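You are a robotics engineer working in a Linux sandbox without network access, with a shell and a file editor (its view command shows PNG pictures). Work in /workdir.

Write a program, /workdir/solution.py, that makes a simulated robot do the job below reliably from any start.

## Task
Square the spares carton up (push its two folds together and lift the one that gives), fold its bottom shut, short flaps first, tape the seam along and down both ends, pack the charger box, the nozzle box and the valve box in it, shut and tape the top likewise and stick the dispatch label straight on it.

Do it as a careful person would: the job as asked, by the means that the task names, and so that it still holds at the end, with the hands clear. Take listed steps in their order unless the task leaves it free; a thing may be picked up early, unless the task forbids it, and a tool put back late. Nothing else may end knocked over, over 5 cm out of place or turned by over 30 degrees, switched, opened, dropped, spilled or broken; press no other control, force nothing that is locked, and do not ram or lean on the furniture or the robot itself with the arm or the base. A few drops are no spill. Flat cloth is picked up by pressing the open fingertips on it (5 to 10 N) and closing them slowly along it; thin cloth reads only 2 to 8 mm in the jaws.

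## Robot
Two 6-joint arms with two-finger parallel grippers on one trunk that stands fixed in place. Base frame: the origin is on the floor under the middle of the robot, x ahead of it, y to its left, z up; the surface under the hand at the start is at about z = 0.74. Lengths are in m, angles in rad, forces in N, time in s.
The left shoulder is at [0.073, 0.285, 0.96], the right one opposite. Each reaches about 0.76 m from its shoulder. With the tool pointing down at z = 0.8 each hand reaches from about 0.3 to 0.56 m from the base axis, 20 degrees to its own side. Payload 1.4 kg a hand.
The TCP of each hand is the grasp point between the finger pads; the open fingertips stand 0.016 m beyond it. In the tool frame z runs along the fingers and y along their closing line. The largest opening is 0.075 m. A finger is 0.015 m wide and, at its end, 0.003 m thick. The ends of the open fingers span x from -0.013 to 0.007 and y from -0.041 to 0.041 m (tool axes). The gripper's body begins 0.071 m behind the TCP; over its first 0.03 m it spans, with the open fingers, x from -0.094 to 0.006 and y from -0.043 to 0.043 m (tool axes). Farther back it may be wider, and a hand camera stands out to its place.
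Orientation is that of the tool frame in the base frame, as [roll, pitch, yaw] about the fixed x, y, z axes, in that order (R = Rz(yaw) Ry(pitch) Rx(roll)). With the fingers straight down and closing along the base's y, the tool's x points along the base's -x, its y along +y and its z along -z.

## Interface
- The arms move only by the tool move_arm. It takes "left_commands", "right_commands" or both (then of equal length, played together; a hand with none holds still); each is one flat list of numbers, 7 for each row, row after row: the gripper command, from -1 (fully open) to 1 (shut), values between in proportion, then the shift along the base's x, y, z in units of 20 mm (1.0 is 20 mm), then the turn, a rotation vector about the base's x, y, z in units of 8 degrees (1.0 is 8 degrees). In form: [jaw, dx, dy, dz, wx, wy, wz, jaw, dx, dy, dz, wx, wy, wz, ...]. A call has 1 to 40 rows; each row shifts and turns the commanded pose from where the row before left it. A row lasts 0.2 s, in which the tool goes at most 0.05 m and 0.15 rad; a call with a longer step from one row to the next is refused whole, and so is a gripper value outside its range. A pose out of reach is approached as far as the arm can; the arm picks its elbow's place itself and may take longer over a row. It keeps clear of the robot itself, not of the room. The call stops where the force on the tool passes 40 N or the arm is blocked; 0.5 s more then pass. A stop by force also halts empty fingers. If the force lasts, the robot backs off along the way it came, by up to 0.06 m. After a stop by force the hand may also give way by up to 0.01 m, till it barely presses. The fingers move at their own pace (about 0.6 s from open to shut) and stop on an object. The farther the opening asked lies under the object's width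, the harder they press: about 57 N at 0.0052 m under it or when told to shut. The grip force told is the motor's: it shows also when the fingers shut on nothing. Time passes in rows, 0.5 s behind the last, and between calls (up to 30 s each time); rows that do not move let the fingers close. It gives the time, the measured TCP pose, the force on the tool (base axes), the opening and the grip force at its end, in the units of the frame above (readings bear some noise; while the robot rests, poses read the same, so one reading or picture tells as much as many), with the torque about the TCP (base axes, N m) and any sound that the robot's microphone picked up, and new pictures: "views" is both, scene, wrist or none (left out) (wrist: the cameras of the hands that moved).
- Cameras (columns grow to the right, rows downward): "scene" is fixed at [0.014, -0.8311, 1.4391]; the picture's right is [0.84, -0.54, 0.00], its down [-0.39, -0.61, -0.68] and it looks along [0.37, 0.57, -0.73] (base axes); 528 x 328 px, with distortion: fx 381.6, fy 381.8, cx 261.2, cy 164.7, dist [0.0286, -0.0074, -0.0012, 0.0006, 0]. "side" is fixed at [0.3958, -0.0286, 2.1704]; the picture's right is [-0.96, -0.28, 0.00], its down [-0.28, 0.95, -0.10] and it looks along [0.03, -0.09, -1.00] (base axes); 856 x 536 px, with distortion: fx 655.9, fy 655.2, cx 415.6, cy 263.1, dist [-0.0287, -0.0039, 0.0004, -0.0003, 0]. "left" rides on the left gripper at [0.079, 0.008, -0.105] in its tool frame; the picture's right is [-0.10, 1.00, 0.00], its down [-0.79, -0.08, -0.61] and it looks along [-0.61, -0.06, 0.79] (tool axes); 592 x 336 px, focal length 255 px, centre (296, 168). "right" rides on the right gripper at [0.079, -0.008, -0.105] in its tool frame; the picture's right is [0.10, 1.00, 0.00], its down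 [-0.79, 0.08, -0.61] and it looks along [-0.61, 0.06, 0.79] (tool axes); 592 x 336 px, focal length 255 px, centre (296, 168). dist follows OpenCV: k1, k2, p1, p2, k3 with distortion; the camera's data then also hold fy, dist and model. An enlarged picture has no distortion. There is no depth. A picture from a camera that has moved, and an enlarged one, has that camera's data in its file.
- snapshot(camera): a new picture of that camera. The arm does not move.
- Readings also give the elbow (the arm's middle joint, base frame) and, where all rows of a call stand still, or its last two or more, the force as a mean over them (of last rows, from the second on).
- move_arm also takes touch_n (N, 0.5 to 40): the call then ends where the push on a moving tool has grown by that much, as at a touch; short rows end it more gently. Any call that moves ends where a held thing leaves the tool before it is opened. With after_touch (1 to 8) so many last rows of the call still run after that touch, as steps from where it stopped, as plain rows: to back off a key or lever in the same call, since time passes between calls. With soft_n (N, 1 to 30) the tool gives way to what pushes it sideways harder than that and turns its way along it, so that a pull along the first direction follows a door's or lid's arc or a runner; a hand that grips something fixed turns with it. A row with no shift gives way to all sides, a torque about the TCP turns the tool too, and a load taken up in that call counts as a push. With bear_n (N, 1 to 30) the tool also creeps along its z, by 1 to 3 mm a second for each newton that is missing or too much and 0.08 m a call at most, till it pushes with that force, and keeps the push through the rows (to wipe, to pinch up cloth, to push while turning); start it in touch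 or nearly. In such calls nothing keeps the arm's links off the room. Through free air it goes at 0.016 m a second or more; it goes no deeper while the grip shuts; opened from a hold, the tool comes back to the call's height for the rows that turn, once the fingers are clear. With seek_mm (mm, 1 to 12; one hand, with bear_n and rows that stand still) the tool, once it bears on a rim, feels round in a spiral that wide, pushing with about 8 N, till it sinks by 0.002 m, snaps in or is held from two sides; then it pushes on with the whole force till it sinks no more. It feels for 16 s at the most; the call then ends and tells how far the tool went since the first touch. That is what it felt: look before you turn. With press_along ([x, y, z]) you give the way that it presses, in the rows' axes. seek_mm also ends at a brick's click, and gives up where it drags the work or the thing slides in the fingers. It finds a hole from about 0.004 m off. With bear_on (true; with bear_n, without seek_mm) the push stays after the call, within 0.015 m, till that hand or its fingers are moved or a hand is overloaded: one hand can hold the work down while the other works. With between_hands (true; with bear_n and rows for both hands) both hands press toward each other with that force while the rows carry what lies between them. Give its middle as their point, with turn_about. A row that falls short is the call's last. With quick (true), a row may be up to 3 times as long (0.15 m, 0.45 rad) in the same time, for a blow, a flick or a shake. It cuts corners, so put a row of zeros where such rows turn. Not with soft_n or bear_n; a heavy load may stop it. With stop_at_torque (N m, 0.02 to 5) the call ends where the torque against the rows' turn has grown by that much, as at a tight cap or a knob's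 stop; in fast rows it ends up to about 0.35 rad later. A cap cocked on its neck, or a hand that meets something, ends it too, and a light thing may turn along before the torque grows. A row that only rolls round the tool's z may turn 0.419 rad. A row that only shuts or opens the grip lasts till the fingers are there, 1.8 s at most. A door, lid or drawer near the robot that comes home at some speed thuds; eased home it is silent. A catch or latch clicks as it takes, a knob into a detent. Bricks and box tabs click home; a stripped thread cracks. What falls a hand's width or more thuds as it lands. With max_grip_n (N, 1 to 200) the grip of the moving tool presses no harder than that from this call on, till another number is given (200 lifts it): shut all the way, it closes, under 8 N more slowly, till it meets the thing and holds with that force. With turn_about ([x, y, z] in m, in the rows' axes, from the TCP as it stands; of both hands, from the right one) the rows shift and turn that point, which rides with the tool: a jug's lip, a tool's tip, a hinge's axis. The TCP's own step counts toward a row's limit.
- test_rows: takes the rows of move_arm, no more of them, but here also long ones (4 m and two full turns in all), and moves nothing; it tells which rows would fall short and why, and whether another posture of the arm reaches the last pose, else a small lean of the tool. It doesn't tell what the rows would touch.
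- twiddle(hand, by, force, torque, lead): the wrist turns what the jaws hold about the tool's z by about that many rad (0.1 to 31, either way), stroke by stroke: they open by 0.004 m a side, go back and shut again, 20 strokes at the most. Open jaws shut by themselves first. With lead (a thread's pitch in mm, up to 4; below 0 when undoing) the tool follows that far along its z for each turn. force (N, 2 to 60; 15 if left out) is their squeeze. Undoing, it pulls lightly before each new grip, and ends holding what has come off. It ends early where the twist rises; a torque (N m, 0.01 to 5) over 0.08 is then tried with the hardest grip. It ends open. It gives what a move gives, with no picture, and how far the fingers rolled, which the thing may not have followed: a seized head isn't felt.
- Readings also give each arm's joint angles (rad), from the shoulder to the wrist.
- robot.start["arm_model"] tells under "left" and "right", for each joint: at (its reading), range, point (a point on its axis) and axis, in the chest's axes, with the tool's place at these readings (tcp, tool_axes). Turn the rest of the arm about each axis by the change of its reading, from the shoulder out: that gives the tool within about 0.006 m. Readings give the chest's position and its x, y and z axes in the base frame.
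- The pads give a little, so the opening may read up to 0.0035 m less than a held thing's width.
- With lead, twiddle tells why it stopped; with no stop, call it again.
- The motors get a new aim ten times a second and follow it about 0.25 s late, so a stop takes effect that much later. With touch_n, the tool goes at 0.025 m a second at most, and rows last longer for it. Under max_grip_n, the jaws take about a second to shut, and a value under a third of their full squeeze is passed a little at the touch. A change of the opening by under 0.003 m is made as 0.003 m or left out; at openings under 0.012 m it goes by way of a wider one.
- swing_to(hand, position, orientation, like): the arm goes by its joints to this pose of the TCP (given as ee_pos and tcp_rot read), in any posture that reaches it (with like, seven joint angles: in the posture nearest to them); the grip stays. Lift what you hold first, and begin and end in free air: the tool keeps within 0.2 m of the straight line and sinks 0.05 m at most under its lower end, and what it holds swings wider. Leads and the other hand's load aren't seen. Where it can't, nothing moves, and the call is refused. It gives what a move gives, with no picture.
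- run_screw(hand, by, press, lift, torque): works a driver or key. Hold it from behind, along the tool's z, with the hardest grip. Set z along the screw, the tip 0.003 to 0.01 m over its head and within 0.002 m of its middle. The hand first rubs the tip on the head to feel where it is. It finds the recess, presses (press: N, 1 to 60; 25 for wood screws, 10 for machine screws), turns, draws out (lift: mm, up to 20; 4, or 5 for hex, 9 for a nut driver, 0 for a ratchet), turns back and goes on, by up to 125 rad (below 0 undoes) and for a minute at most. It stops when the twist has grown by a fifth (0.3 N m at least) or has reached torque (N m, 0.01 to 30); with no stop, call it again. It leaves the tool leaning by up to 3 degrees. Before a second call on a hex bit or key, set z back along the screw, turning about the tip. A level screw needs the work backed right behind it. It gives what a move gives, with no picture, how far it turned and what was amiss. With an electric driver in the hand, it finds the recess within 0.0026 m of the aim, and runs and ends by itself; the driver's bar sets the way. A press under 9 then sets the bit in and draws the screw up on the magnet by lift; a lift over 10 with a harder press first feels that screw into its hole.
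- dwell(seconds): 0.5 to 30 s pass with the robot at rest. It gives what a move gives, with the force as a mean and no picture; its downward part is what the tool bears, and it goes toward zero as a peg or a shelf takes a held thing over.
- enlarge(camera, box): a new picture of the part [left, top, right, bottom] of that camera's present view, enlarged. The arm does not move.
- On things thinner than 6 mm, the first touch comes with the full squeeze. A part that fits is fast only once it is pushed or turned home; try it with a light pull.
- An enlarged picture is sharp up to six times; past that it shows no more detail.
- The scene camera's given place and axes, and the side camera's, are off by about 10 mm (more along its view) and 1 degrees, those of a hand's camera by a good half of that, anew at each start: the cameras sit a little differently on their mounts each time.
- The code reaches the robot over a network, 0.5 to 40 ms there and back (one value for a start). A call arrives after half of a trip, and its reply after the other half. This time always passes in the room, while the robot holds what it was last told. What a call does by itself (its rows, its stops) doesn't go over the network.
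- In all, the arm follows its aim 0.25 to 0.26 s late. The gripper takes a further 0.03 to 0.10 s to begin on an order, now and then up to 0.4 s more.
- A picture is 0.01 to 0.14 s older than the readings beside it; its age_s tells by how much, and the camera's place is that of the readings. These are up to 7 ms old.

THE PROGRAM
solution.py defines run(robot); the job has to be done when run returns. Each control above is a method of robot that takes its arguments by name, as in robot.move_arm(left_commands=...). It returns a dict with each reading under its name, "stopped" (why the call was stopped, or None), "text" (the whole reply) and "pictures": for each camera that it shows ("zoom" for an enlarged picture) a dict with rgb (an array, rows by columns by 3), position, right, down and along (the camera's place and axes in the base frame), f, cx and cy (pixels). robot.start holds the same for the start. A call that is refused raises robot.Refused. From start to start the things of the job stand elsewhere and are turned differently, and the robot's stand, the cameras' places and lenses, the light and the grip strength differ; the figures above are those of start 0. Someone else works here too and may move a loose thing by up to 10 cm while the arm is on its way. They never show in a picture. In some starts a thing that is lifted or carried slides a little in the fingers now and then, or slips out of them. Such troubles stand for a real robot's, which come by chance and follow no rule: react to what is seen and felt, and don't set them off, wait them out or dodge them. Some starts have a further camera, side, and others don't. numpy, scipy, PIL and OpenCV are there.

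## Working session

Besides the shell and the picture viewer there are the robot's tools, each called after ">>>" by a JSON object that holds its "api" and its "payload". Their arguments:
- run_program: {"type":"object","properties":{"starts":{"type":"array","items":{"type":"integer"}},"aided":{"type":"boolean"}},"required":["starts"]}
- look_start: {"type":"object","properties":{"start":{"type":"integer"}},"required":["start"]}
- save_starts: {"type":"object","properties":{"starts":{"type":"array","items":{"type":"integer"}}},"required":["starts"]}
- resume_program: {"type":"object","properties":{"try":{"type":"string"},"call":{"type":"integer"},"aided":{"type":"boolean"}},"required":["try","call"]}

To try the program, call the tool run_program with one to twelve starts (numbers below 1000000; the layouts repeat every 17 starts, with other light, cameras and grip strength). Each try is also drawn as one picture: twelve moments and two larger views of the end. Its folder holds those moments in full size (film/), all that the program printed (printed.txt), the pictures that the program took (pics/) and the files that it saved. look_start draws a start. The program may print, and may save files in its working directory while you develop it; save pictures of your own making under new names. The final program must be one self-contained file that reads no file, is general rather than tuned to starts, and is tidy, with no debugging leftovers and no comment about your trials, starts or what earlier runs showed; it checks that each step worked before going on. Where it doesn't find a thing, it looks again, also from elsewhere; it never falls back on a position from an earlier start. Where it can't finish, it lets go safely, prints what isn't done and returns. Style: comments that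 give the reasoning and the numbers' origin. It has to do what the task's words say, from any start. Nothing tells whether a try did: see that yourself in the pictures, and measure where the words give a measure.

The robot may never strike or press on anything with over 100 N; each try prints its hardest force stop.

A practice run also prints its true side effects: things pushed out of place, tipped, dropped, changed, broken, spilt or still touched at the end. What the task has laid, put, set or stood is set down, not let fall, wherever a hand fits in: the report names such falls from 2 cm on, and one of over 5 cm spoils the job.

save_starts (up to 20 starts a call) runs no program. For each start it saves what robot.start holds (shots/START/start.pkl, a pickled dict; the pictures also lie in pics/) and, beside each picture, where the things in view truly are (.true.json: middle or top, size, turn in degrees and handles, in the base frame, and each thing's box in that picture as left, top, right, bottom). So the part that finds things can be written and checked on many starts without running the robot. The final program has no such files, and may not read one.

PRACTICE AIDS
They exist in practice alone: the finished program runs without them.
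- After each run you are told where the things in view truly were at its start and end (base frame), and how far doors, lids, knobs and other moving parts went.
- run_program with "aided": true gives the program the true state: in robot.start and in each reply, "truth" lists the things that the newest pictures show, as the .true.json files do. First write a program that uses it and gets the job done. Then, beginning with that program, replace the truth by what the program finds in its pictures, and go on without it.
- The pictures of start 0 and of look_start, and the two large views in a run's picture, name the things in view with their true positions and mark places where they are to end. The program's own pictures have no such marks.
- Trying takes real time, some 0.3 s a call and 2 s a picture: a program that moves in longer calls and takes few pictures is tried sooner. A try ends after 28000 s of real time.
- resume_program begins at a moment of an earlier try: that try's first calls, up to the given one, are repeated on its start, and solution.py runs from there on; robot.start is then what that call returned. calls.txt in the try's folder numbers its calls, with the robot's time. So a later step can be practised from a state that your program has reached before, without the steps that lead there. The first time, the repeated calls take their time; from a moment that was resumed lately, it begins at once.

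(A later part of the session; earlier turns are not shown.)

View /workdir/pics/a.png

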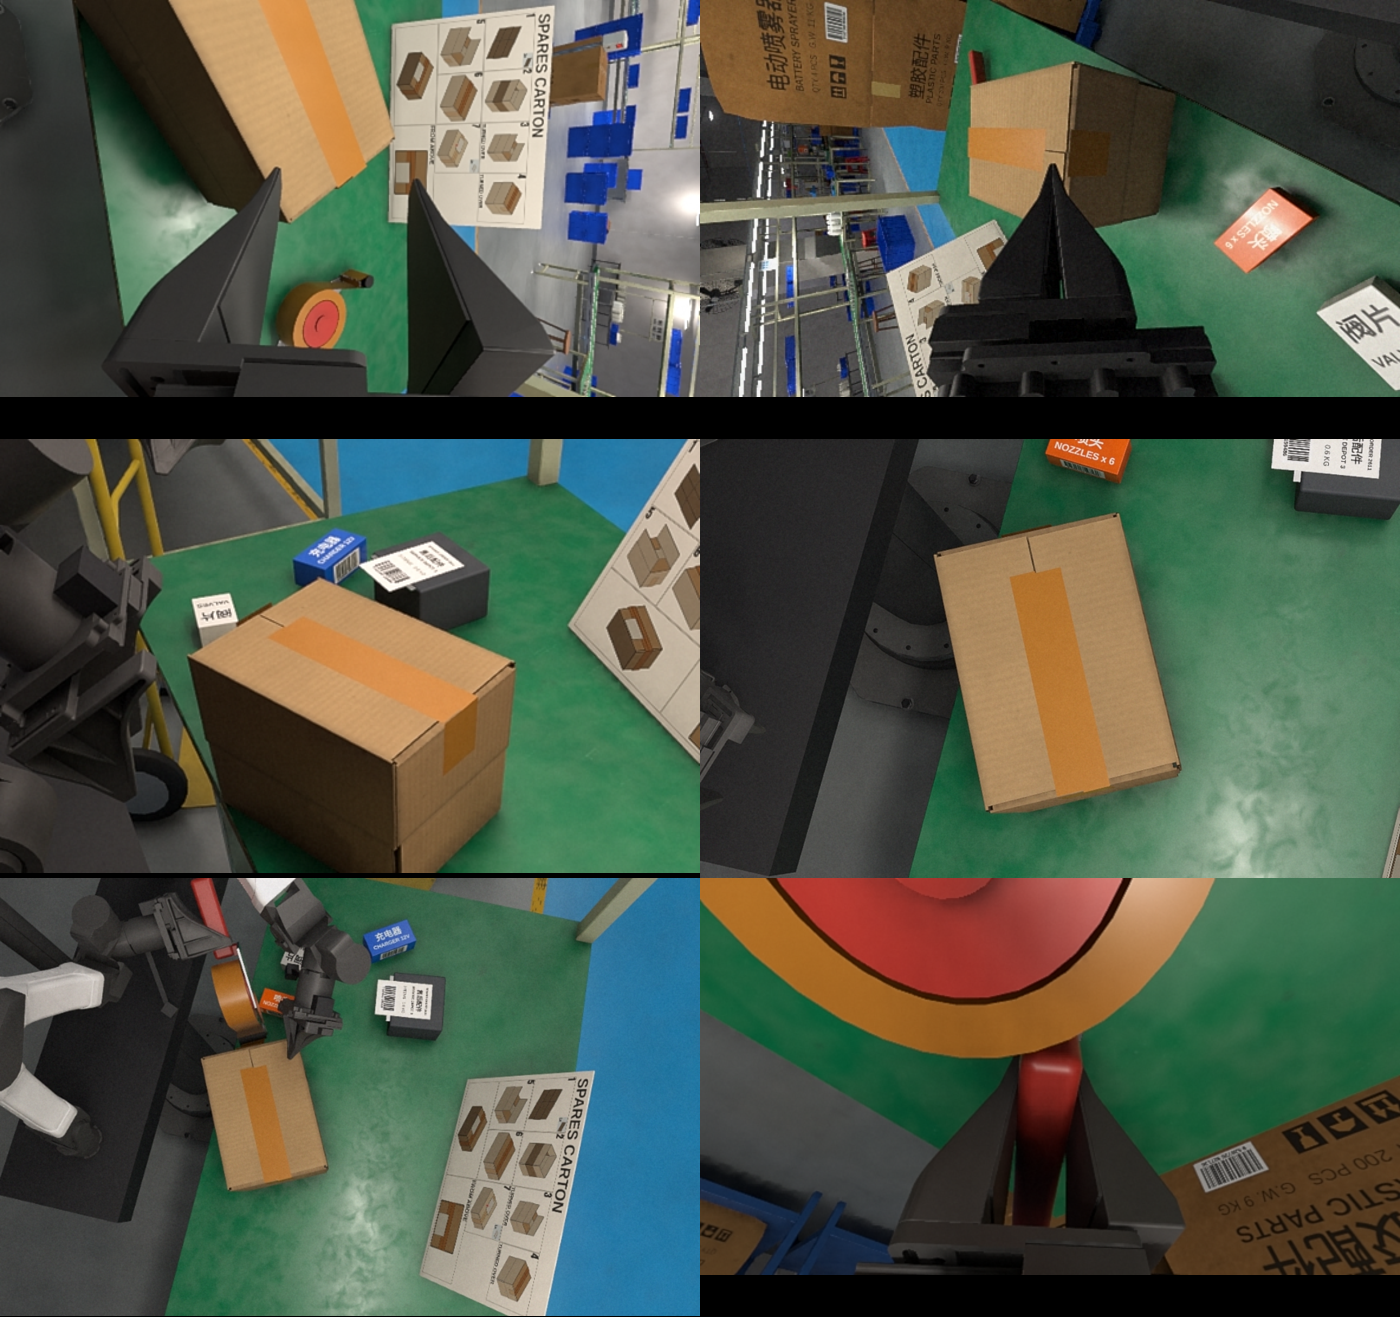

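```bash
cd /workdir; cat src/f_square.py; sed -n 1,140p src/c_vision.py
```

```text
# ---------------------------------------------------------------------------------------------
# Squaring the carton up
# ---------------------------------------------------------------------------------------------

WORK_YAW = -62          # with the seam at this bearing, the right arm can take the gun over both ends


class Squarer(Bench):
    """Pushes the carton about, opens it into a tube and stands that on end."""

    @property
    def carton(self):
        return Carton(self.things["carton"])

    def spot(self):
        """Where both arms work best: 0.4 m out and 0.2 m to the right, if the table's edge and the leaflet allow."""
        front = leaflet_front(self.things["leaflet"]).corners()[:, 0].min()
        return max(min(0.40, front - 0.17), self.table_edge + 0.12), -0.20

    def see_carton(self, *variants, hands=HANDS, **spread):
        """Fit the carton anew from all cameras; these hands go where they see it well, and if need be both do."""
        middle = self.carton.centre
        for hands, count in ((hands, 1), (HANDS, 3)):
            views = [view for hand in hands for view in self.look(hand, middle, 0.36, count)]
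            if self.refit("carton", views + [self.snap(hand) for hand in HANDS if hand not in hands] + self.zooms(middle, 0.3), *variants, **spread):
                return
        raise Trouble("the carton is not as it should be")

    def pushes(self, goal):
        """Straight pushes on the carton's outline [(start, direction, length)], those first that bring it nearest to goal.

        It slides as a plate whose friction acts 0.14 m from its middle; the fingertip holds within 30 degrees of square."""
        carton, arm_of_friction = self.carton, 0.14
        flat = carton.shear < 10
        half = vec(LENGTH / 2 + WIDTH / 2 * flat + BOARD, LONG_WALL / 2 + FLAP if carton.rests == "lying" else WIDTH / 2 + BOARD, 0)
        sides = [(side, np.cross(Z, side)) for side in (X, Y, -X, -Y) if flat or carton.rests != "lying" or side[0]]
        # On a lying tube only the walls between the flaps are firm.
        reach = half * 0.8 if flat or carton.rests != "lying" else vec(0, LONG_WALL / 3, 0)
        starts, inward, ways = map(np.array, zip(*[(side * half + s * along * reach, -side, -turn(Z, carton.yaw + slant) @ side)
                                                   for side, along in sides for s in np.linspace(-1, 1, 7) for slant in (-25, 0, 25)]))
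        rim = np.vstack([side * half + np.linspace(-1, 1, 9)[:, None] * np.cross(Z, side) * half for side in (X, Y, -X, -Y)])
        place, yaw = np.tile(vec(*carton.centre[:2], TABLE + 0.02), (len(ways), 1)), np.full(len(ways), np.radians(carton.yaw))
        allowed = min(0.012, self.room(place[0] + rim @ turn(Z, carton.yaw).T, "carton") - 0.002)
        found, alive = [], np.ones(len(ways), bool)

        def off():
            return np.hypot(norm(place[:, :2] - vec(goal["x"], goal["y"])), 0.2 * np.radians(wrap(np.degrees(yaw) - goal["yaw"])))

        before = off()
        for step in range(1, 15):
            axes = spin(Z, yaw)
            lever = np.cross(Z, (axes @ starts[..., None])[..., 0])
            force = ways - lever * ((lever * ways).sum(1) / (arm_of_friction ** 2 + norm(lever) ** 2))[:, None]
            place, yaw = place + 0.01 * force, yaw + 0.01 * (lever * force).sum(1) / arm_of_friction ** 2
            alive &= (unit(force) * (axes @ inward[..., None])[..., 0]).sum(1) > cos(30)
            alive &= self.room(place[:, None] + rim @ np.swapaxes(axes, 1, 2), "carton") > allowed
            alive &= place[:, 0] > min(self.table_edge + 0.11, carton.centre[0])
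            after = off()
            found += [(after[i], i, 0.01 * step) for i in np.flatnonzero(alive & (after < before - 0.006))]
        height = TABLE if flat else carton.centre[2] - 0.03
        best = {i: length for _, i, length in sorted(found, reverse=True)}
        order = dict.fromkeys(i for _, i, _ in sorted(found))
        return [(vec(*carton.centre[:2], height) + turn(Z, carton.yaw) @ starts[i], ways[i], best[i]) for i in order]

    def shove(self, goal):
        """One push with a fingertip toward the goal; False if there is none that helps."""
        carton = self.carton

        def ways(R):
            before, end = tip_at(start - 0.022 * direction, R, 0), tip_at(start + (length - 0.004) * direction, R, 0, 1.5 * direction)
            return [before.back(0.05), before.shifted(Z * 0.006), before, end, end.shifted(-0.02 * direction).back(0.04)]

        def score(hand, R):
            # A finger that leans into its way digs into the table, as friction swings it down.
            arm = self.arms[hand]
            give = arm.give(arm.joints(ways(R)[2])[0])[2]
            return min(self.comfort(hand, ways(R)[:3], "carton", touched=carton.blocks()), self.comfort(hand, ways(R)[3:], "carton"),
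                       1 if start[2] > TABLE else 1.2 - give @ direction / give[2])

        for start, direction, length in self.pushes(goal)[:40]:
            options = [(tilt / 150 + abs(off) / 400 + abs(roll) / 400, hand, pointing(bearing(start - arm.mount) + off, tilt, roll))
                       for hand, arm in self.arms.items() for tilt in (0, 20, 45) for off in (-50, 0, 50) for roll in (-60, 0, 60)]
            (hand, R), ease = self.choose(score, options)
            if ease > 0.3 and (start - 0.022 * direction)[0] > self.table_edge + 0.01:
                break
        else:
            return False
        self.park(self.other(hand).name)
        self.travel(hand, ways(R)[0])
        self.rig.move(speed=0.08, **{hand: ways(R)[1]})
        self.rig.trim(hand)
        self.rig.move(speed=0.05, **{hand: ways(R)[2:]})
        moved = carton.centre + direction * length * 0.7
        self.see_carton({}, dict(x=moved[0], y=moved[1]), hands=[hand])
        return True

    def bring(self, yaw, ease):
        """Push the carton to a place near the work spot, till ease(carton) says that the next step has room."""
        def score(goal):
            return min(ease(goal), self.room(goal.points(), "carton") / 0.02)

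        if ease(self.carton) < 0.4:
            x, y = self.spot()
            places = [((abs(dx - 0.04) + abs(dy + 0.04)) * 2 + abs(twist) / 100, self.carton.but(x=x + dx, y=y + dy, yaw=yaw + twist))
                      for dx in (0.02, 0.04, 0.06) for dy in (0.04, 0, -0.04, -0.08, -0.12, -0.16) for twist in (-12, 0, 12)]
            (goal,), _ = self.choose(score, places)
            for _ in range(12):
                if not self.shove(goal.values) or ease(self.carton) > 0.4:
                    break
        if ease(self.carton) < -0.2:
            raise Trouble("the carton could not be pushed to a place with room")

    @staticmethod
    def squeeze(carton, steps, slide, lean, left_ahead, right_ahead):
        """Waypoints of both hands' shut fingertips at the two folds, for steps of (shear, force, share of the slide).

        The left one leans toward its fold and is pressed on the table as a stop. The right one stands upright
        and takes its fold up along the arc. Once the tube is well open, both slide it to the right. Then the right
        finger leans over its fold and bears down on it, so that friction on the table can take the left one's place."""
        u, w = carton.u, carton.w
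        fold = vec(*carton.centre[:2], TABLE) - u * ((LENGTH + WIDTH * cos(carton.shear)) / 2 + 0.006)
        upright, left, right = frame(-Z, -w), [], []
        for shear, force, share in steps:
            shear = max(shear, carton.shear * (share == 0))
            at, wall, anchored, over = fold + u * slide * share, u * cos(shear) + Z * sin(shear), shear < 62, ramp(shear, 100, 30)
            R = turn(w, -lean - (45 - lean) * share) @ turn(u, left_ahead) @ upright
            left.append(tip_at(at - u * (0.005 + 0.008 * (force == 0)) + wall * 0.028 * (not anchored), R, 0, u * force - Z * (2 + 0.6 * force) * (anchored and force > 0)))
            # The fold rides 8 to 20 mm up the finger's outer face, which flares by 15 degrees.
            face = turn(w, -15 - 20 * over) @ np.column_stack([u, Z])
            tip = WIDTH * wall + face @ vec(0.004, -min(0.008 + 0.00012 * shear, 0.02, WIDTH * sin(shear) - 0.003))
            R = turn(w, -20 * over) @ turn(u, right_ahead + 0.2 * min(shear, 90)) @ upright
            right.append(tip_at(at + u * (LENGTH + 0.002 + 0.024 * (force == 0)) + tip, R, 0, -u * force - Z * 5 * over * (force > 0)))
        return left, right

    def plan_squeeze(self, carton):
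        """The slide and the hands' leans that suit this place best, and how well they do."""
        steps = [(0, 0, 0), (30, 1, 0), (65, 1, 0), (65, 1, 0.5), (65, 1, 1), (110, 1, 1)]

        def tube(slide, shear):
            x, y, _ = carton.centre + carton.u * (slide + WIDTH / 2 * (cos(shear) - cos(carton.shear)))
            return carton.but(x=x, y=y, shear=shear)

        def ways(*plan):
            return [[path[0].shifted(Z * 0.04)] + path for path in self.squeeze(carton, steps, *plan)]

        # The slide makes room for the tube to lean out over its left fold, and brings it to the work spot.
        room = {slide: self.room(tube(slide, 140).points(), "carton") / 0.02 for slide in np.arange(0, 0.15, 0.02)}
        options = [(abs(tube(slide, 85).centre[1] - self.spot()[1]) * 3 + (35 - lean) / 60 + abs(ahead - 10) / 200, slide, lean, ahead)
                   for slide in room for lean in (35, 25, 15) for ahead in (10, 25, 40)]
        left, left_ease = self.choose(lambda s, *o: min(room[s], self.comfort("left", ways(s, *o, 0)[0], "carton")), options)
        right, right_ease = self.choose(lambda a: min(self.comfort("right", ways(*left, a)[1], "carton", beside=ways(*left, a)[0]),
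                                                      self.comfort("right", self.squeeze(carton, [(142, 1, 1)], *left, a)[1], "carton")),
                                        [(abs(ahead - 10) / 200, ahead) for ahead in (-20, -5, 10, 25, 40)])
        return min(left_ease, right_ease), left + right, tube(left[0], 85)

    def square(self):
        """Push the folds together, lift the right one, and bend the tube past square so that it stays open."""
        def both(carton):
            ease, _, tube = self.plan_squeeze(carton)
            return min(ease, self.plan_rearing(tube)[0] - 0.2) if ease > 0 else ease

        self.bring(-85, both)
        carton, rig, left = self.carton, self.rig, self.arms["left"]
        ease, plan, tube = self.plan_squeeze(carton)
        self.note("plan", np.array(plan), ease)

        def go(*steps, share=0, hands=HANDS, **options):
            ways = self.squeeze(carton, [(*step, share) for step in steps], *plan)
            rig.move(**{hand: way for hand, way in zip(HANDS, ways) if hand in hands}, **options)
            self.note(steps[-1], span())

        def span():
            return norm(left.tip() - self.arms["right"].tip())

        def starts(height):
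            return {hand: way.shifted(Z * height) for hand, (way,) in zip(HANDS, self.squeeze(carton, [(0, 0, 0)], *plan))}

        self.park(*HANDS)
        for hand, way in starts(0.04).items():
            self.travel(hand, way)
        self.glance("carton", *HANDS)
        carton = self.carton
        rig.move(speed=0.06, **starts(0.005))
        rig.trim(*HANDS)
        go((0, 2), (0, 5), speed=0.03)
        if left.miss()[2] > 0.006:
            raise Trouble("the left fingertip did not get down to the table")
        if carton.shear < 12:
            go((15, 12), speed=0.03, wait=0.4)
            flat = span()
            # The creases give at 15 to 20 N. The soft wrists bear that only briefly, so it comes as a short push.
            for force in (26, 29, 32):
                go((15, 15), (15, force), (15, force), (18, 15), (24, 14), (30, 12), rate=60, wait=0.4)
                if span() < flat - 0.006:
                    break
                go((15, 12), speed=0.04)
            # With the fold up by 30 degrees, the fingertips are about 12 mm nearer to each other.
            if not 0.006 < flat - span() < 0.03:
                raise Trouble("the fold did not give")
        go((45, 8), (58, 5), (65, 4), speed=0.05)
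        go((65, 4), (78, 3.5), (90, 3), (100, 2.5), (110, 2), share=1, speed=0.06)
        rig.move(left=[left.here().back(0.05), left.here().back(0.1).shifted(Z * 0.02 - carton.u * 0.03)])
        self.note("left off")
        self.park("left")
        # A crease keeps about 0.6 of the farthest bend.
        go((120, 1), (130, 0.7), (142, 0.5), share=1, hands=["right"], speed=0.05, wait=2)
        go((125, 0.1), (110, 0.1), (95, 0.1), (80, 0), share=1, hands=["right"], speed=0.07)
        rig.move(right=self.arms["right"].here().shifted(Z * 0.04 + carton.u * 0.03))
        self.things["carton"] = tube.values
        self.see_carton({}, dict(shear=60), dict(shear=30), shear=15)
        if self.carton.shear < 70:
            raise Trouble("the tube did not stay open")

    @staticmethod
    def rearing(carton, goal, along, slant, lead):
        """The left hand's waypoints for taking the tube by its upper flap and rolling it onto its far end at goal:
        two that bring the open fingers round the flap, and those from the grip to the set-down.

        The fingers lie slanted on the flap, so that the roll is mostly one of the wrist. To keep the hand above the
        robot's plate, the flap is first bent up by lead degrees. Past 45 degrees the tube's foot would dig into the table
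        if it were dragged, so the tube is carried clear, sagging on the crease, then set down and tipped upright."""
        tool = frame(vec(sin(slant), 0, -cos(slant)), -vec(cos(slant), 0, sin(slant)))
        foot = -vec(0, WIDTH / 2 + BOARD, LONG_WALL / 2 + FLAP)
        first, last = (c.centre + c.axes @ foot for c in (carton, goal))
        sag = 9 + lead / 4

        def way(angle, lift, bend, jaw=0):
            share = min(angle / 75, 1)
            hinge, out, _ = carton.flap("far", -bend)
            grip = (hinge + out * (FLAP - 0.019) + carton.u * along - first) @ carton.axes
            level = turn(Z, carton.yaw + share * wrap(goal.yaw - carton.yaw))
            return Way(first + share * (last - first) + Z * lift + level @ turn(X, 90 - angle) @ grip, level @ turn(X, 90 - angle - bend) @ tool, jaw)

        around = Way(way(0, 0, 0).p, way(0, 0, lead).R, 0.05)
        return [around.shifted(0.04 * turn(carton.u, -lead / 2) @ -carton.w), around, way(0, 0, lead, 0.03)] \
            + [way(angle, 0.035 * min(angle / 45, 1), np.interp(angle, (0, 50), (lead, sag))) for angle in range(15, 76, 10)] \
            + [way(75, 0, sag), way(83, 0, sag / 2), way(90, 0, 0)]

    def plan_rearing(self, carton):
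        """The place to stand the tube at and the grip that suit it best, and how well they do."""
        x, y = self.spot()
        goals = [(abs(dx) * 4 + abs(dy) * 4 + abs(twist) / 50, carton.but(x=x + dx, y=y + dy, yaw=WORK_YAW + twist, rests="flaps"))
                 for dx in (-0.02, 0, 0.02, 0.04) for dy in (-0.06, -0.03, 0) for twist in (-10, 0)]
        (goal,), _ = self.choose(lambda goal: min(1, self.room(goal.points(), "carton") / 0.03), goals)

        grips = [(abs(along + 0.04) * 3 + abs(slant - 58) / 100 + lead / 100, along, slant, lead)
                 for along in (-0.04, -0.07) for slant in (45, 58, 70) for lead in (12, 25, 38)]
        grip, ease = self.choose(lambda *grip: self.comfort("left", self.rearing(carton, goal, *grip), "carton"), grips)
        return ease, goal, grip

    def stand_up(self):
        """Stand the open tube on its far end."""
        self.bring(-80, lambda carton: self.plan_rearing(carton)[0])
        rig, left = self.rig, self.arms["left"]
        ease, goal, grip = self.plan_rearing(self.carton)
        self.note("plan", np.array(grip), ease, goal.centre)
        self.park("right")
        self.travel("left", self.rearing(self.carton, goal, *grip)[0])
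        self.glance("carton", "left")
        ways = self.rearing(self.carton, goal, *grip)
        rig.move(speed=0.06, left=ways[:3])
        self.note("grip", rig.grip("left", 0))
        if not left.holds():
            raise Trouble("the flap was missed")
        rig.move(speed=0.08, swivel=23, left=ways[3:-3])
        self.note("up", left.width)
        rig.move(speed=0.05, left=ways[-3:])
        self.things["carton"] = goal.values
        rig.grip("left", 0.045)
        rig.move(speed=0.08, left=left.here().back(0.06).shifted(Z * 0.02))
        self.see_carton(shear=10)

# ---------------------------------------------------------------------------------------------
# Seeing: models made of convex parts are laid over the pictures, and fitted by their outlines
# ---------------------------------------------------------------------------------------------

FIXED_SPREAD = np.repeat([0.012, 0.018], 3)     # a fixed camera is off by about 10 mm and 1 degree
# Hue (degrees), saturation and brightness of each paint. Glare pales a colour but keeps its hue.
PAINTS = {"card": ((23, 52), (0.17, 2), 0.10), "table": ((95, 182), (0.10, 2), 0.05),
          "blue": ((209, 245), (0.24, 2), 0.20), "orange": ((6, 27), (0.30, 2), 0.20),
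          "red": ((-25, 12), (0.28, 2), 0.15), "roll": ((22, 46), (0.36, 2), 0.12),
          "white": ((-999, 999), (-1, 0.19), 0.50)}


def ramp(value, at, width):
    return np.clip((value - at) / width + 0.5, 0, 1)


def sample(image, uv, outside=0.0):
    return map_coordinates(image, [uv[..., 1], uv[..., 0]], order=1, cval=outside)


class View:
    """One picture (without distortion), and the posture that the robot had in it."""

    def __init__(self, camera, picture, arms, errors):
        self.camera, self.arms, self.errors = camera, arms, errors
        self.rgb = np.asarray(picture["rgb"], np.uint8)
        self.size = np.array(self.rgb.shape[1::-1])
        self.f, self.middle = picture["f"], vec(picture["cx"], picture["cy"])
        self.postures = {name: (arm.q, arm.width) for name, arm in arms.items()}
        self.place = np.array(picture["position"], float)
        self.axes = Rotation.from_matrix(np.column_stack([picture[k] for k in ("right", "down", "along")])).as_matrix()
        if camera in arms:      # a hand's camera is kept in tool axes
            p, R = arms[camera].chain(arms[camera].q)[:2]
            self.place, self.axes = (self.place - p) @ R, R.T @ self.axes
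        self.maps, self.screens = {}, []        # screens: the other things, which may hide what is sought

    def pose(self, error=None):
        e = self.errors[self.camera] if error is None else error
        place, axes = self.place + e[-6:-3], matrix(e[-3:]) @ self.axes
        if self.camera in self.arms:
            p, R, _ = self.arms[self.camera].true(self.postures[self.camera][0], e)
            return p + R @ place, R @ axes
        return place, axes

    def project(self, points, pose=None):
        place, axes = pose or self.pose()
        local = (points - place) @ axes
        return self.middle + self.f * local[..., :2] / np.maximum(local[..., 2:], 1e-3)

    def paint(self, name):
        """How much each pixel looks like this paint, 0 to 1; "thing" is all that is not table."""
        if name == "thing":
            return 1 - self.paint("table")
        if name not in self.maps:
            hue, saturation, value = cv2.split(cv2.cvtColor(cv2.GaussianBlur(self.rgb / np.float32(255), (0, 0), 0.7), cv2.COLOR_RGB2HSV))
            hue = (hue + 60) % 360 - 60
            (h0, h1), (s0, s1), v0 = PAINTS[name]
            self.maps[name] = (ramp(hue, h0, 6) * ramp(hue, h1, -6) * ramp(saturation, s0, 0.08)
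                               * ramp(saturation, s1, -0.08) * ramp(value, v0, 0.08))
        return self.maps[name]

    def sees(self, points, border=4):
        """Which points lie in the picture with nothing in front of them."""
        place, axes = pose = self.pose()
        if "robot" not in self.maps:
            u, v = np.meshgrid(*[np.arange(2, n + 4, 4) for n in self.size])
            rays = unit(np.dstack([(np.dstack([u, v]) - self.middle) / self.f, np.ones(u.shape)]) @ axes.T)
            spheres = np.vstack([self.arms[name].spheres(q, width, False) for name, (q, width) in self.postures.items()]
                                + [beads((-0.04, 0, 0.75), (-0.04, 0, 1.5), 0.05, 0.05, 14)])
            depth = np.full(u.shape, 9.0)
            for centre, radius in zip(spheres[:, :3] - place, spheres[:, 3] + 0.002):
                if norm(centre) > radius + 0.03:    # nearer than that is the camera's own stalk
                    depth[rays @ centre > np.sqrt(centre @ centre - radius ** 2)] = norm(centre) - radius
            if self.camera in self.arms:            # the rail of the fingers crosses the bottom of a hand's picture
                depth[(v > 252) & (np.abs(u - self.middle[0]) < 200)] = 0
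            self.maps["robot"] = depth
        uv = self.project(points, pose)
        cell = (np.clip(uv, 0, self.size - 1) // 4).astype(int)
        seen = ((uv > border) & (uv < self.size - 1 - border)).all(-1) & (self.maps["robot"][cell[..., 1], cell[..., 0]] > norm(points - place))
        return seen & ~np.any([block.hides(place, points) for block in self.screens], axis=0)

    def contrast(self, a, b):
        """How clearly an edge shows along the lines from a to b (rows of points), summed over those that are in view.
        Each counts from -0.4 (no edge) to 0.6."""
        if "slope" not in self.maps:
            shade = np.log(cv2.GaussianBlur(np.float32(self.rgb[..., 0]), (0, 0), 1.0) + 15)
            self.maps["slope"] = [cv2.Sobel(shade, -1, *order) / 8 for order in ((1, 0), (0, 1))]
        points = a[..., None, :] + np.linspace(0.06, 0.94, 16)[:, None] * (b - a)[..., None, :]
        uv = self.project(points)
        across = unit(uv[..., -1:, :] - uv[..., :1, :] + 1e-9)[..., ::-1] * vec(1, -1)
        slope = np.abs(sum(sample(m, uv) * across[..., k] for k, m in enumerate(self.maps["slope"])))
        return ((slope / (slope + 0.03) - 0.4) * self.sees(points)).sum(-1)

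    def outline(self, parts):
        """Points along the visible outlines of parts [(corners, paint)], about 7 pixels apart.
        Each is a mix of two corners (a row of weights), with its outward direction and its paint."""
        place, _ = pose = self.pose()
        corners = np.vstack([c for c, _ in parts])
        cones, weights, normals, paints, first = [], [], [], [], 0
        for points, paint in parts:
            # The faces of the hull of a part and the camera that meet at the camera graze the part's outline.
            hull = ConvexHull(np.vstack([points, place]), qhull_options="QJ")
            grazing = (hull.simplices == len(points)).any(1)
            cones.append((hull.equations[grazing, :3], paint))
            for (i, j, _), normal in zip(np.sort(hull.simplices[grazing]), cones[-1][0]):
                count = min(int(self.f * norm(unit(points[i] - place) - unit(points[j] - place)) / 7 + 0.5), 30)
                mix = np.zeros((count, len(corners)))
                mix[:, first + i] = (np.arange(count) + 0.5) / max(count, 1)
                mix[:, first + j] = 1 - mix[:, first + i]
                weights += [mix]
                normals += [normal] * count
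                paints += [paint] * count
            first += len(points)
        weights, normals, paints = np.vstack(weights), np.reshape(normals, (-1, 3)), np.array(paints, str)
        points = weights @ corners
        keep = self.sees(points)
        for pixels in (1.5, 4):     # no other part of the same paint may lie just outside
            rays = unit(points - place) + normals * pixels / self.f
            for planes, paint in cones:
                keep &= ~((rays @ planes.T < 0).all(1) & (paints == paint))
        return weights[keep], normals[keep], paints[keep]

    def edges(self, uv, outward, paints, reach):
        """Seek the end of the paint within reach pixels of each point; gives how far out it lies, and whether it was found."""
        span = int(reach.max(initial=0)) + 4
        steps = np.arange(-span, span + 1)
        line = uv[:, None] + steps[:, None] * outward[:, None]
        amount = np.zeros(line.shape[:2])
        for paint in set(paints):
            amount[paints == paint] = sample(self.paint(paint), line[paints == paint], np.nan)
        inside = (amount[:, :-6] + amount[:, 1:-5] + amount[:, 2:-4]) / 3
        outside = (amount[:, 4:-2] + amount[:, 5:-1] + amount[:, 6:]) / 3
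        drop, far = np.nan_to_num(inside - outside), np.abs(steps[3:-3]) / reach[:, None]
        best = np.argmax(np.where(far <= 1, drop - 0.3 * far, -9), 1)
        found, offset = drop[np.arange(len(uv)), best] > 0.5, steps[3:-3][best].astype(float)
        # Finer than a pixel: the colour's share of the inside colour, summed across the edge.
        for _ in range(2):
            line = uv[:, None] + (offset[:, None] + np.arange(-2.5, 2.6, 0.5))[..., None] * outward[:, None]
            colour = np.stack([sample(self.rgb[..., k].astype(np.float32), line) for k in range(3)], -1)
```

```bash
cd /workdir; dev/M 065 75 200 | tail -62; cat runs/065_start13/printed.txt | tail -5; sed -n 320,345p runs/065_start13/calls.txt | cut -c1-150
```

```text
[254 279s] refresh gun x 0.477 y -0.556 yaw 46 (0.62 143) | gun -2,4,1(0.62 143)
[254 279s] DONE ready_gun
[254 279s] plan hold 0/35 0/29 0/25 0.906 | |
[258 285s] glance carton 89 89 near 53 far 53 x 0.384 y -0.182 yaw -64 shear 89 (0.82 311) | sh 89 b 90,88,52,53 0.311,-0.218 yaw -64
. sh 89 b 90,88,54,53 0.311,-0.218 yaw -64 | l [-1 3 1] [0 -1 -1]
. sh 89 b 90,88,66,62 0.311,-0.219 yaw -64 | l [-1 5 -4] [0 -1 -4]
. sh 89 b 90,89,73,69 0.311,-0.219 yaw -64 | l [-1 7 -3] [0 -1 -6]
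. sh 89 b 90,89,82,80 0.311,-0.219 yaw -64 | l [0 8 -3] [0 -1 -7]
. sh 89 b 90,90,90,90 0.311,-0.219 yaw -64 | l [-1 8 -4] [0 -1 -9]
[272 291s] glance carton 89 89 near 92 far 90 x 0.383 y -0.183 yaw -64 shear 88 (0.66 218) | sh 89 b 90,90,90,90 0.311,-0.219 yaw -64
[275 300s] glance gun x 0.477 y -0.560 yaw 46 (0.80 92) | gun -2,0,1(0.80 92)
[284 314s] held gun slid [3. -2. -5.] turned [0. 1. -1.] (0.45 104) | vs truth [-9. -1. -8.]
[288 318s] . [-0.136 -0.05 -12. 1. 0. ] [1. 4. 1.] 1 | | l [-1 8 -4] [0 -1 -10] r [3 2 4] [-1 0 -1]
[289 319s] ['heard: rip']
[289 319s] . [-0.136 -0.05 -12. 5.5 0. ] [4. 3. 0.] 0 | | l [-1 8 -4] [1 -3 -10] r [0 5 3] [-3 4 -1]
[291 321s] . [-0.136 -0.03 -9. 5.5 0. ] [5. -1. -3.] 1 | | l [-1 8 -4] [1 -3 -10] r [-3 4 -3] [-2 5 -1]
[292 322s] ['heard: rip']
[292 322s] . [-0.136 -0.015 -5. 5. 0. ] [4. 2. -2.] 0 | | l [-1 8 -4] [1 -3 -10] r [0 4 -2] [-3 4 -1]
[295 324s] ['heard: rip']
[296 325s] . [-0.136 -0.005 -2. 5. 0. ] [10. 7. 4.] 3 | | l [-1 8 -4] [1 -3 -10] r [1 12 15] [-2 3 -3]
[299 327s] . [-0.136 -0.005 -2. 0.5 0. ] [-1. 4. -3.] 2 | | l [-1 9 -4] [0 -1 -10] r [4 1 0] [-2 -1 1]
[302 330s] . [-0.136 0.02 2. 0. 0. ] [-1. 5. 1.] 2 | | l [-1 9 -5] [0 -1 -10]
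[304 332s] . [-0.116 0.02 5. 0. 0. ] [-0. 7. 0.] 1 | | l [-1 9 -5] [0 0 -10]
[305 333s] . [-0.116 0.012 5. 0. 1. ] [1. 6. 6.] 0 | | l [-1 9 -5] [0 0 -10] r [9 -4 6] [-1 0 -1]
[308 336s] . [-0.116 0.012 8. 0. 5.5 ] [4. -1. -6.] 2 | | l [-2 9 -5] [0 0 -10] r [-3 4 -6] [-2 -1 -4]
[309 337s] . [-0.09 0.012 8. 0. 5.5 ] [-2. -2. -6.] 0 | | l [-2 8 -5] [0 0 -10] r [-2 -2 -6] [0 0 -5]
[310 338s] . [-0.06 0.012 8. 0. 5.5 ] [-2. -4. -6.] 0 | | l [-2 8 -5] [0 0 -10] r [-3 -3 -6] [1 1 -6]
[311 340s] ['heard: rip']
[311 340s] . [-0.03 0.012 8. 0. 5.5 ] [-0. -2. -6.] 0 | | l [-2 8 -5] [0 0 -10] r [-2 0 -6] [-1 0 -4]
[312 340s] up | sh 89 b 90,90,90,90 0.310,-0.219 yaw -64 | l [-2 8 -5] [0 0 -10] r [-2 0 -6] [-1 0 -4]
[312 340s] anchor -0.07 -28.0 1.0 | | l [-2 8 -5] [0 0 -10] r [-2 0 -6] [-1 0 -4]
[314 344s] anchored | sh 89 b 90,90,90,90 0.310,-0.219 yaw -64 | l [0 4 -2] [0 -2 -7] r [-3 -1 -6] [-1 0 -4]
[315 346s] ['heard: rip']
[315 346s] . [-0.01 0.012 18. 0. 5.5 ] [-1. -2. -6.] 0 | | l [-1 4 -3] [0 -1 -10] r [-1 -1 -6] [-2 -1 -3]
[316 348s] ['heard: rip']
[316 348s] . [0.01 0.012 28. 0. 5.5 ] [-3. -2. -7.] 0 | | l [-1 4 -4] [0 -1 -10] r [-1 -4 -7] [-4 0 -2]
[317 350s] ['heard: rip']
[317 350s] . [0.03 0.012 38. 0. 5.5 ] [-3. -2. -7.] 0 | | l [-1 4 -4] [0 -1 -10] r [-1 -3 -7] [-2 0 -3]
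[318 352s] ['heard: rip']
[319 352s] . [0.05 0.012 47. 0. 5.5 ] [-3. -3. -7.] 1 | | l [-1 4 -4] [0 -1 -10] r [0 -6 -7] [-3 0 -3]
[320 354s] . [0.07 0.012 56. 0. 5.5 ] [0. -3. -7.] 0 | | l [-1 4 -4] [0 -1 -10] r [-2 -4 -7] [-1 0 -4]
[321 356s] ['heard: rip']
[321 356s] . [0.095 0.012 64. 0. 5.5 ] [1. -3. -6.] 0 | | l [-1 4 -3] [0 -2 -11] r [-2 -3 -6] [0 0 -4]
[322 357s] . [0.115 0.012 70. 0. 5.5 ] [2. -2. -6.] 0 | | l [-1 4 -3] [0 -2 -11] r [-1 -2 -6] [0 0 -4]
[323 358s] . [0.115 0.012 70. 0. 0.5 ] [2. -1. -2.] 0 | | l [-1 4 -3] [0 -2 -11] r [0 -1 -2] [0 0 0]
[324 360s] . [0.142 0.016 70. 0. 0. ] [3. 1. 1.] 0 | | l [-1 4 -3] [0 -2 -11]
[326 362s] . [0.142 -0.008 70. 0. 0. ] [2. 2. 0.] 1 | | l [-1 4 -3] [0 -1 -11]
[327 362s] . [0.136 -0.008 70. -1. 0. ] [-3. 1. -3.] 0 | | l [-1 4 -4] [0 -1 -11] r [2 -2 -2] [-1 0 1]
[328 363s] . [0.136 -0.008 70. -5. 0. ] [-5. 0. -2.] 0 | | l [-1 5 -4] [-1 0 -11] r [2 -4 -1] [0 -4 1]
[329 364s] ['heard: snap, rip']
[330 365s] ['heard: rip']
[330 365s] . [0.136 -0.03 67. -5. 0. ] [-4. 1. 1.] 1 | | l [-1 5 -4] [-1 0 -11] r [3 -4 8] [1 -4 -1]
[331 366s] . [0.136 -0.06 64. -5. 0. ] [-4. 1. 2.] 0 | | l [-1 5 -4] [-1 0 -11] r [2 -3 8] [2 -4 -1]
[332 367s] . [0.136 -0.062 56. -4. 0. ] [-4. 1. -3.] 0 | | l [-1 5 -4] [-1 0 -11] r [2 -3 3] [1 -4 -1]
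[335 370s] . [0.136 -0.062 48. -3. 0. ] [-4. 1. -3.] 2 | | l [-1 5 -4] [-1 0 -11] r [3 -3 -2] [-1 -3 0]
[336 371s] . [0.161 -0.06 50. 0. 0. ] [-3. 0. 2.] 0 | | l [-1 4 -4] [0 -1 -11]
[338 373s] taped | sh 89 b 90,90,90,90 0.310,-0.219 yaw -64 |
[340 387s] ['heard: snap']
[343 388s] held gun slid [2. -1. -6.] turned [0. -0. -1.] (0.81 108) | vs truth [-2. 4. 4.]
[348 395s] ["right(row 1: the arm can't take that pose from this posture; short by 0.0 m and 0.052 rad)"]
[349 396s] DONE tape
[349 396s] cpu 6
320 354.1 s move_arm
321 355.8 s move_arm
322 357.3 s move_arm
323 358.2 s move_arm
324 359.6 s move_arm
325 360.7 s move_arm
326 361.5 s move_arm
327 362.2 s move_arm
328 363.0 s move_arm
329 363.9 s move_arm
330 364.6 s move_arm
331 365.7 s move_arm
332 367.1 s move_arm
333 368.5 s move_arm
334 369.2 s move_arm
335 369.9 s move_arm
336 371.3 s move_arm
337 373.0 s move_arm
338 373.0 s snapshot
339 378.8 s move_arm
340 387.1 s move_arm
341 388.4 s move_arm
342 388.4 s snapshot
343 388.5 s enlarge
344 390.2 s move_arm
345 390.9 s move_arm
```

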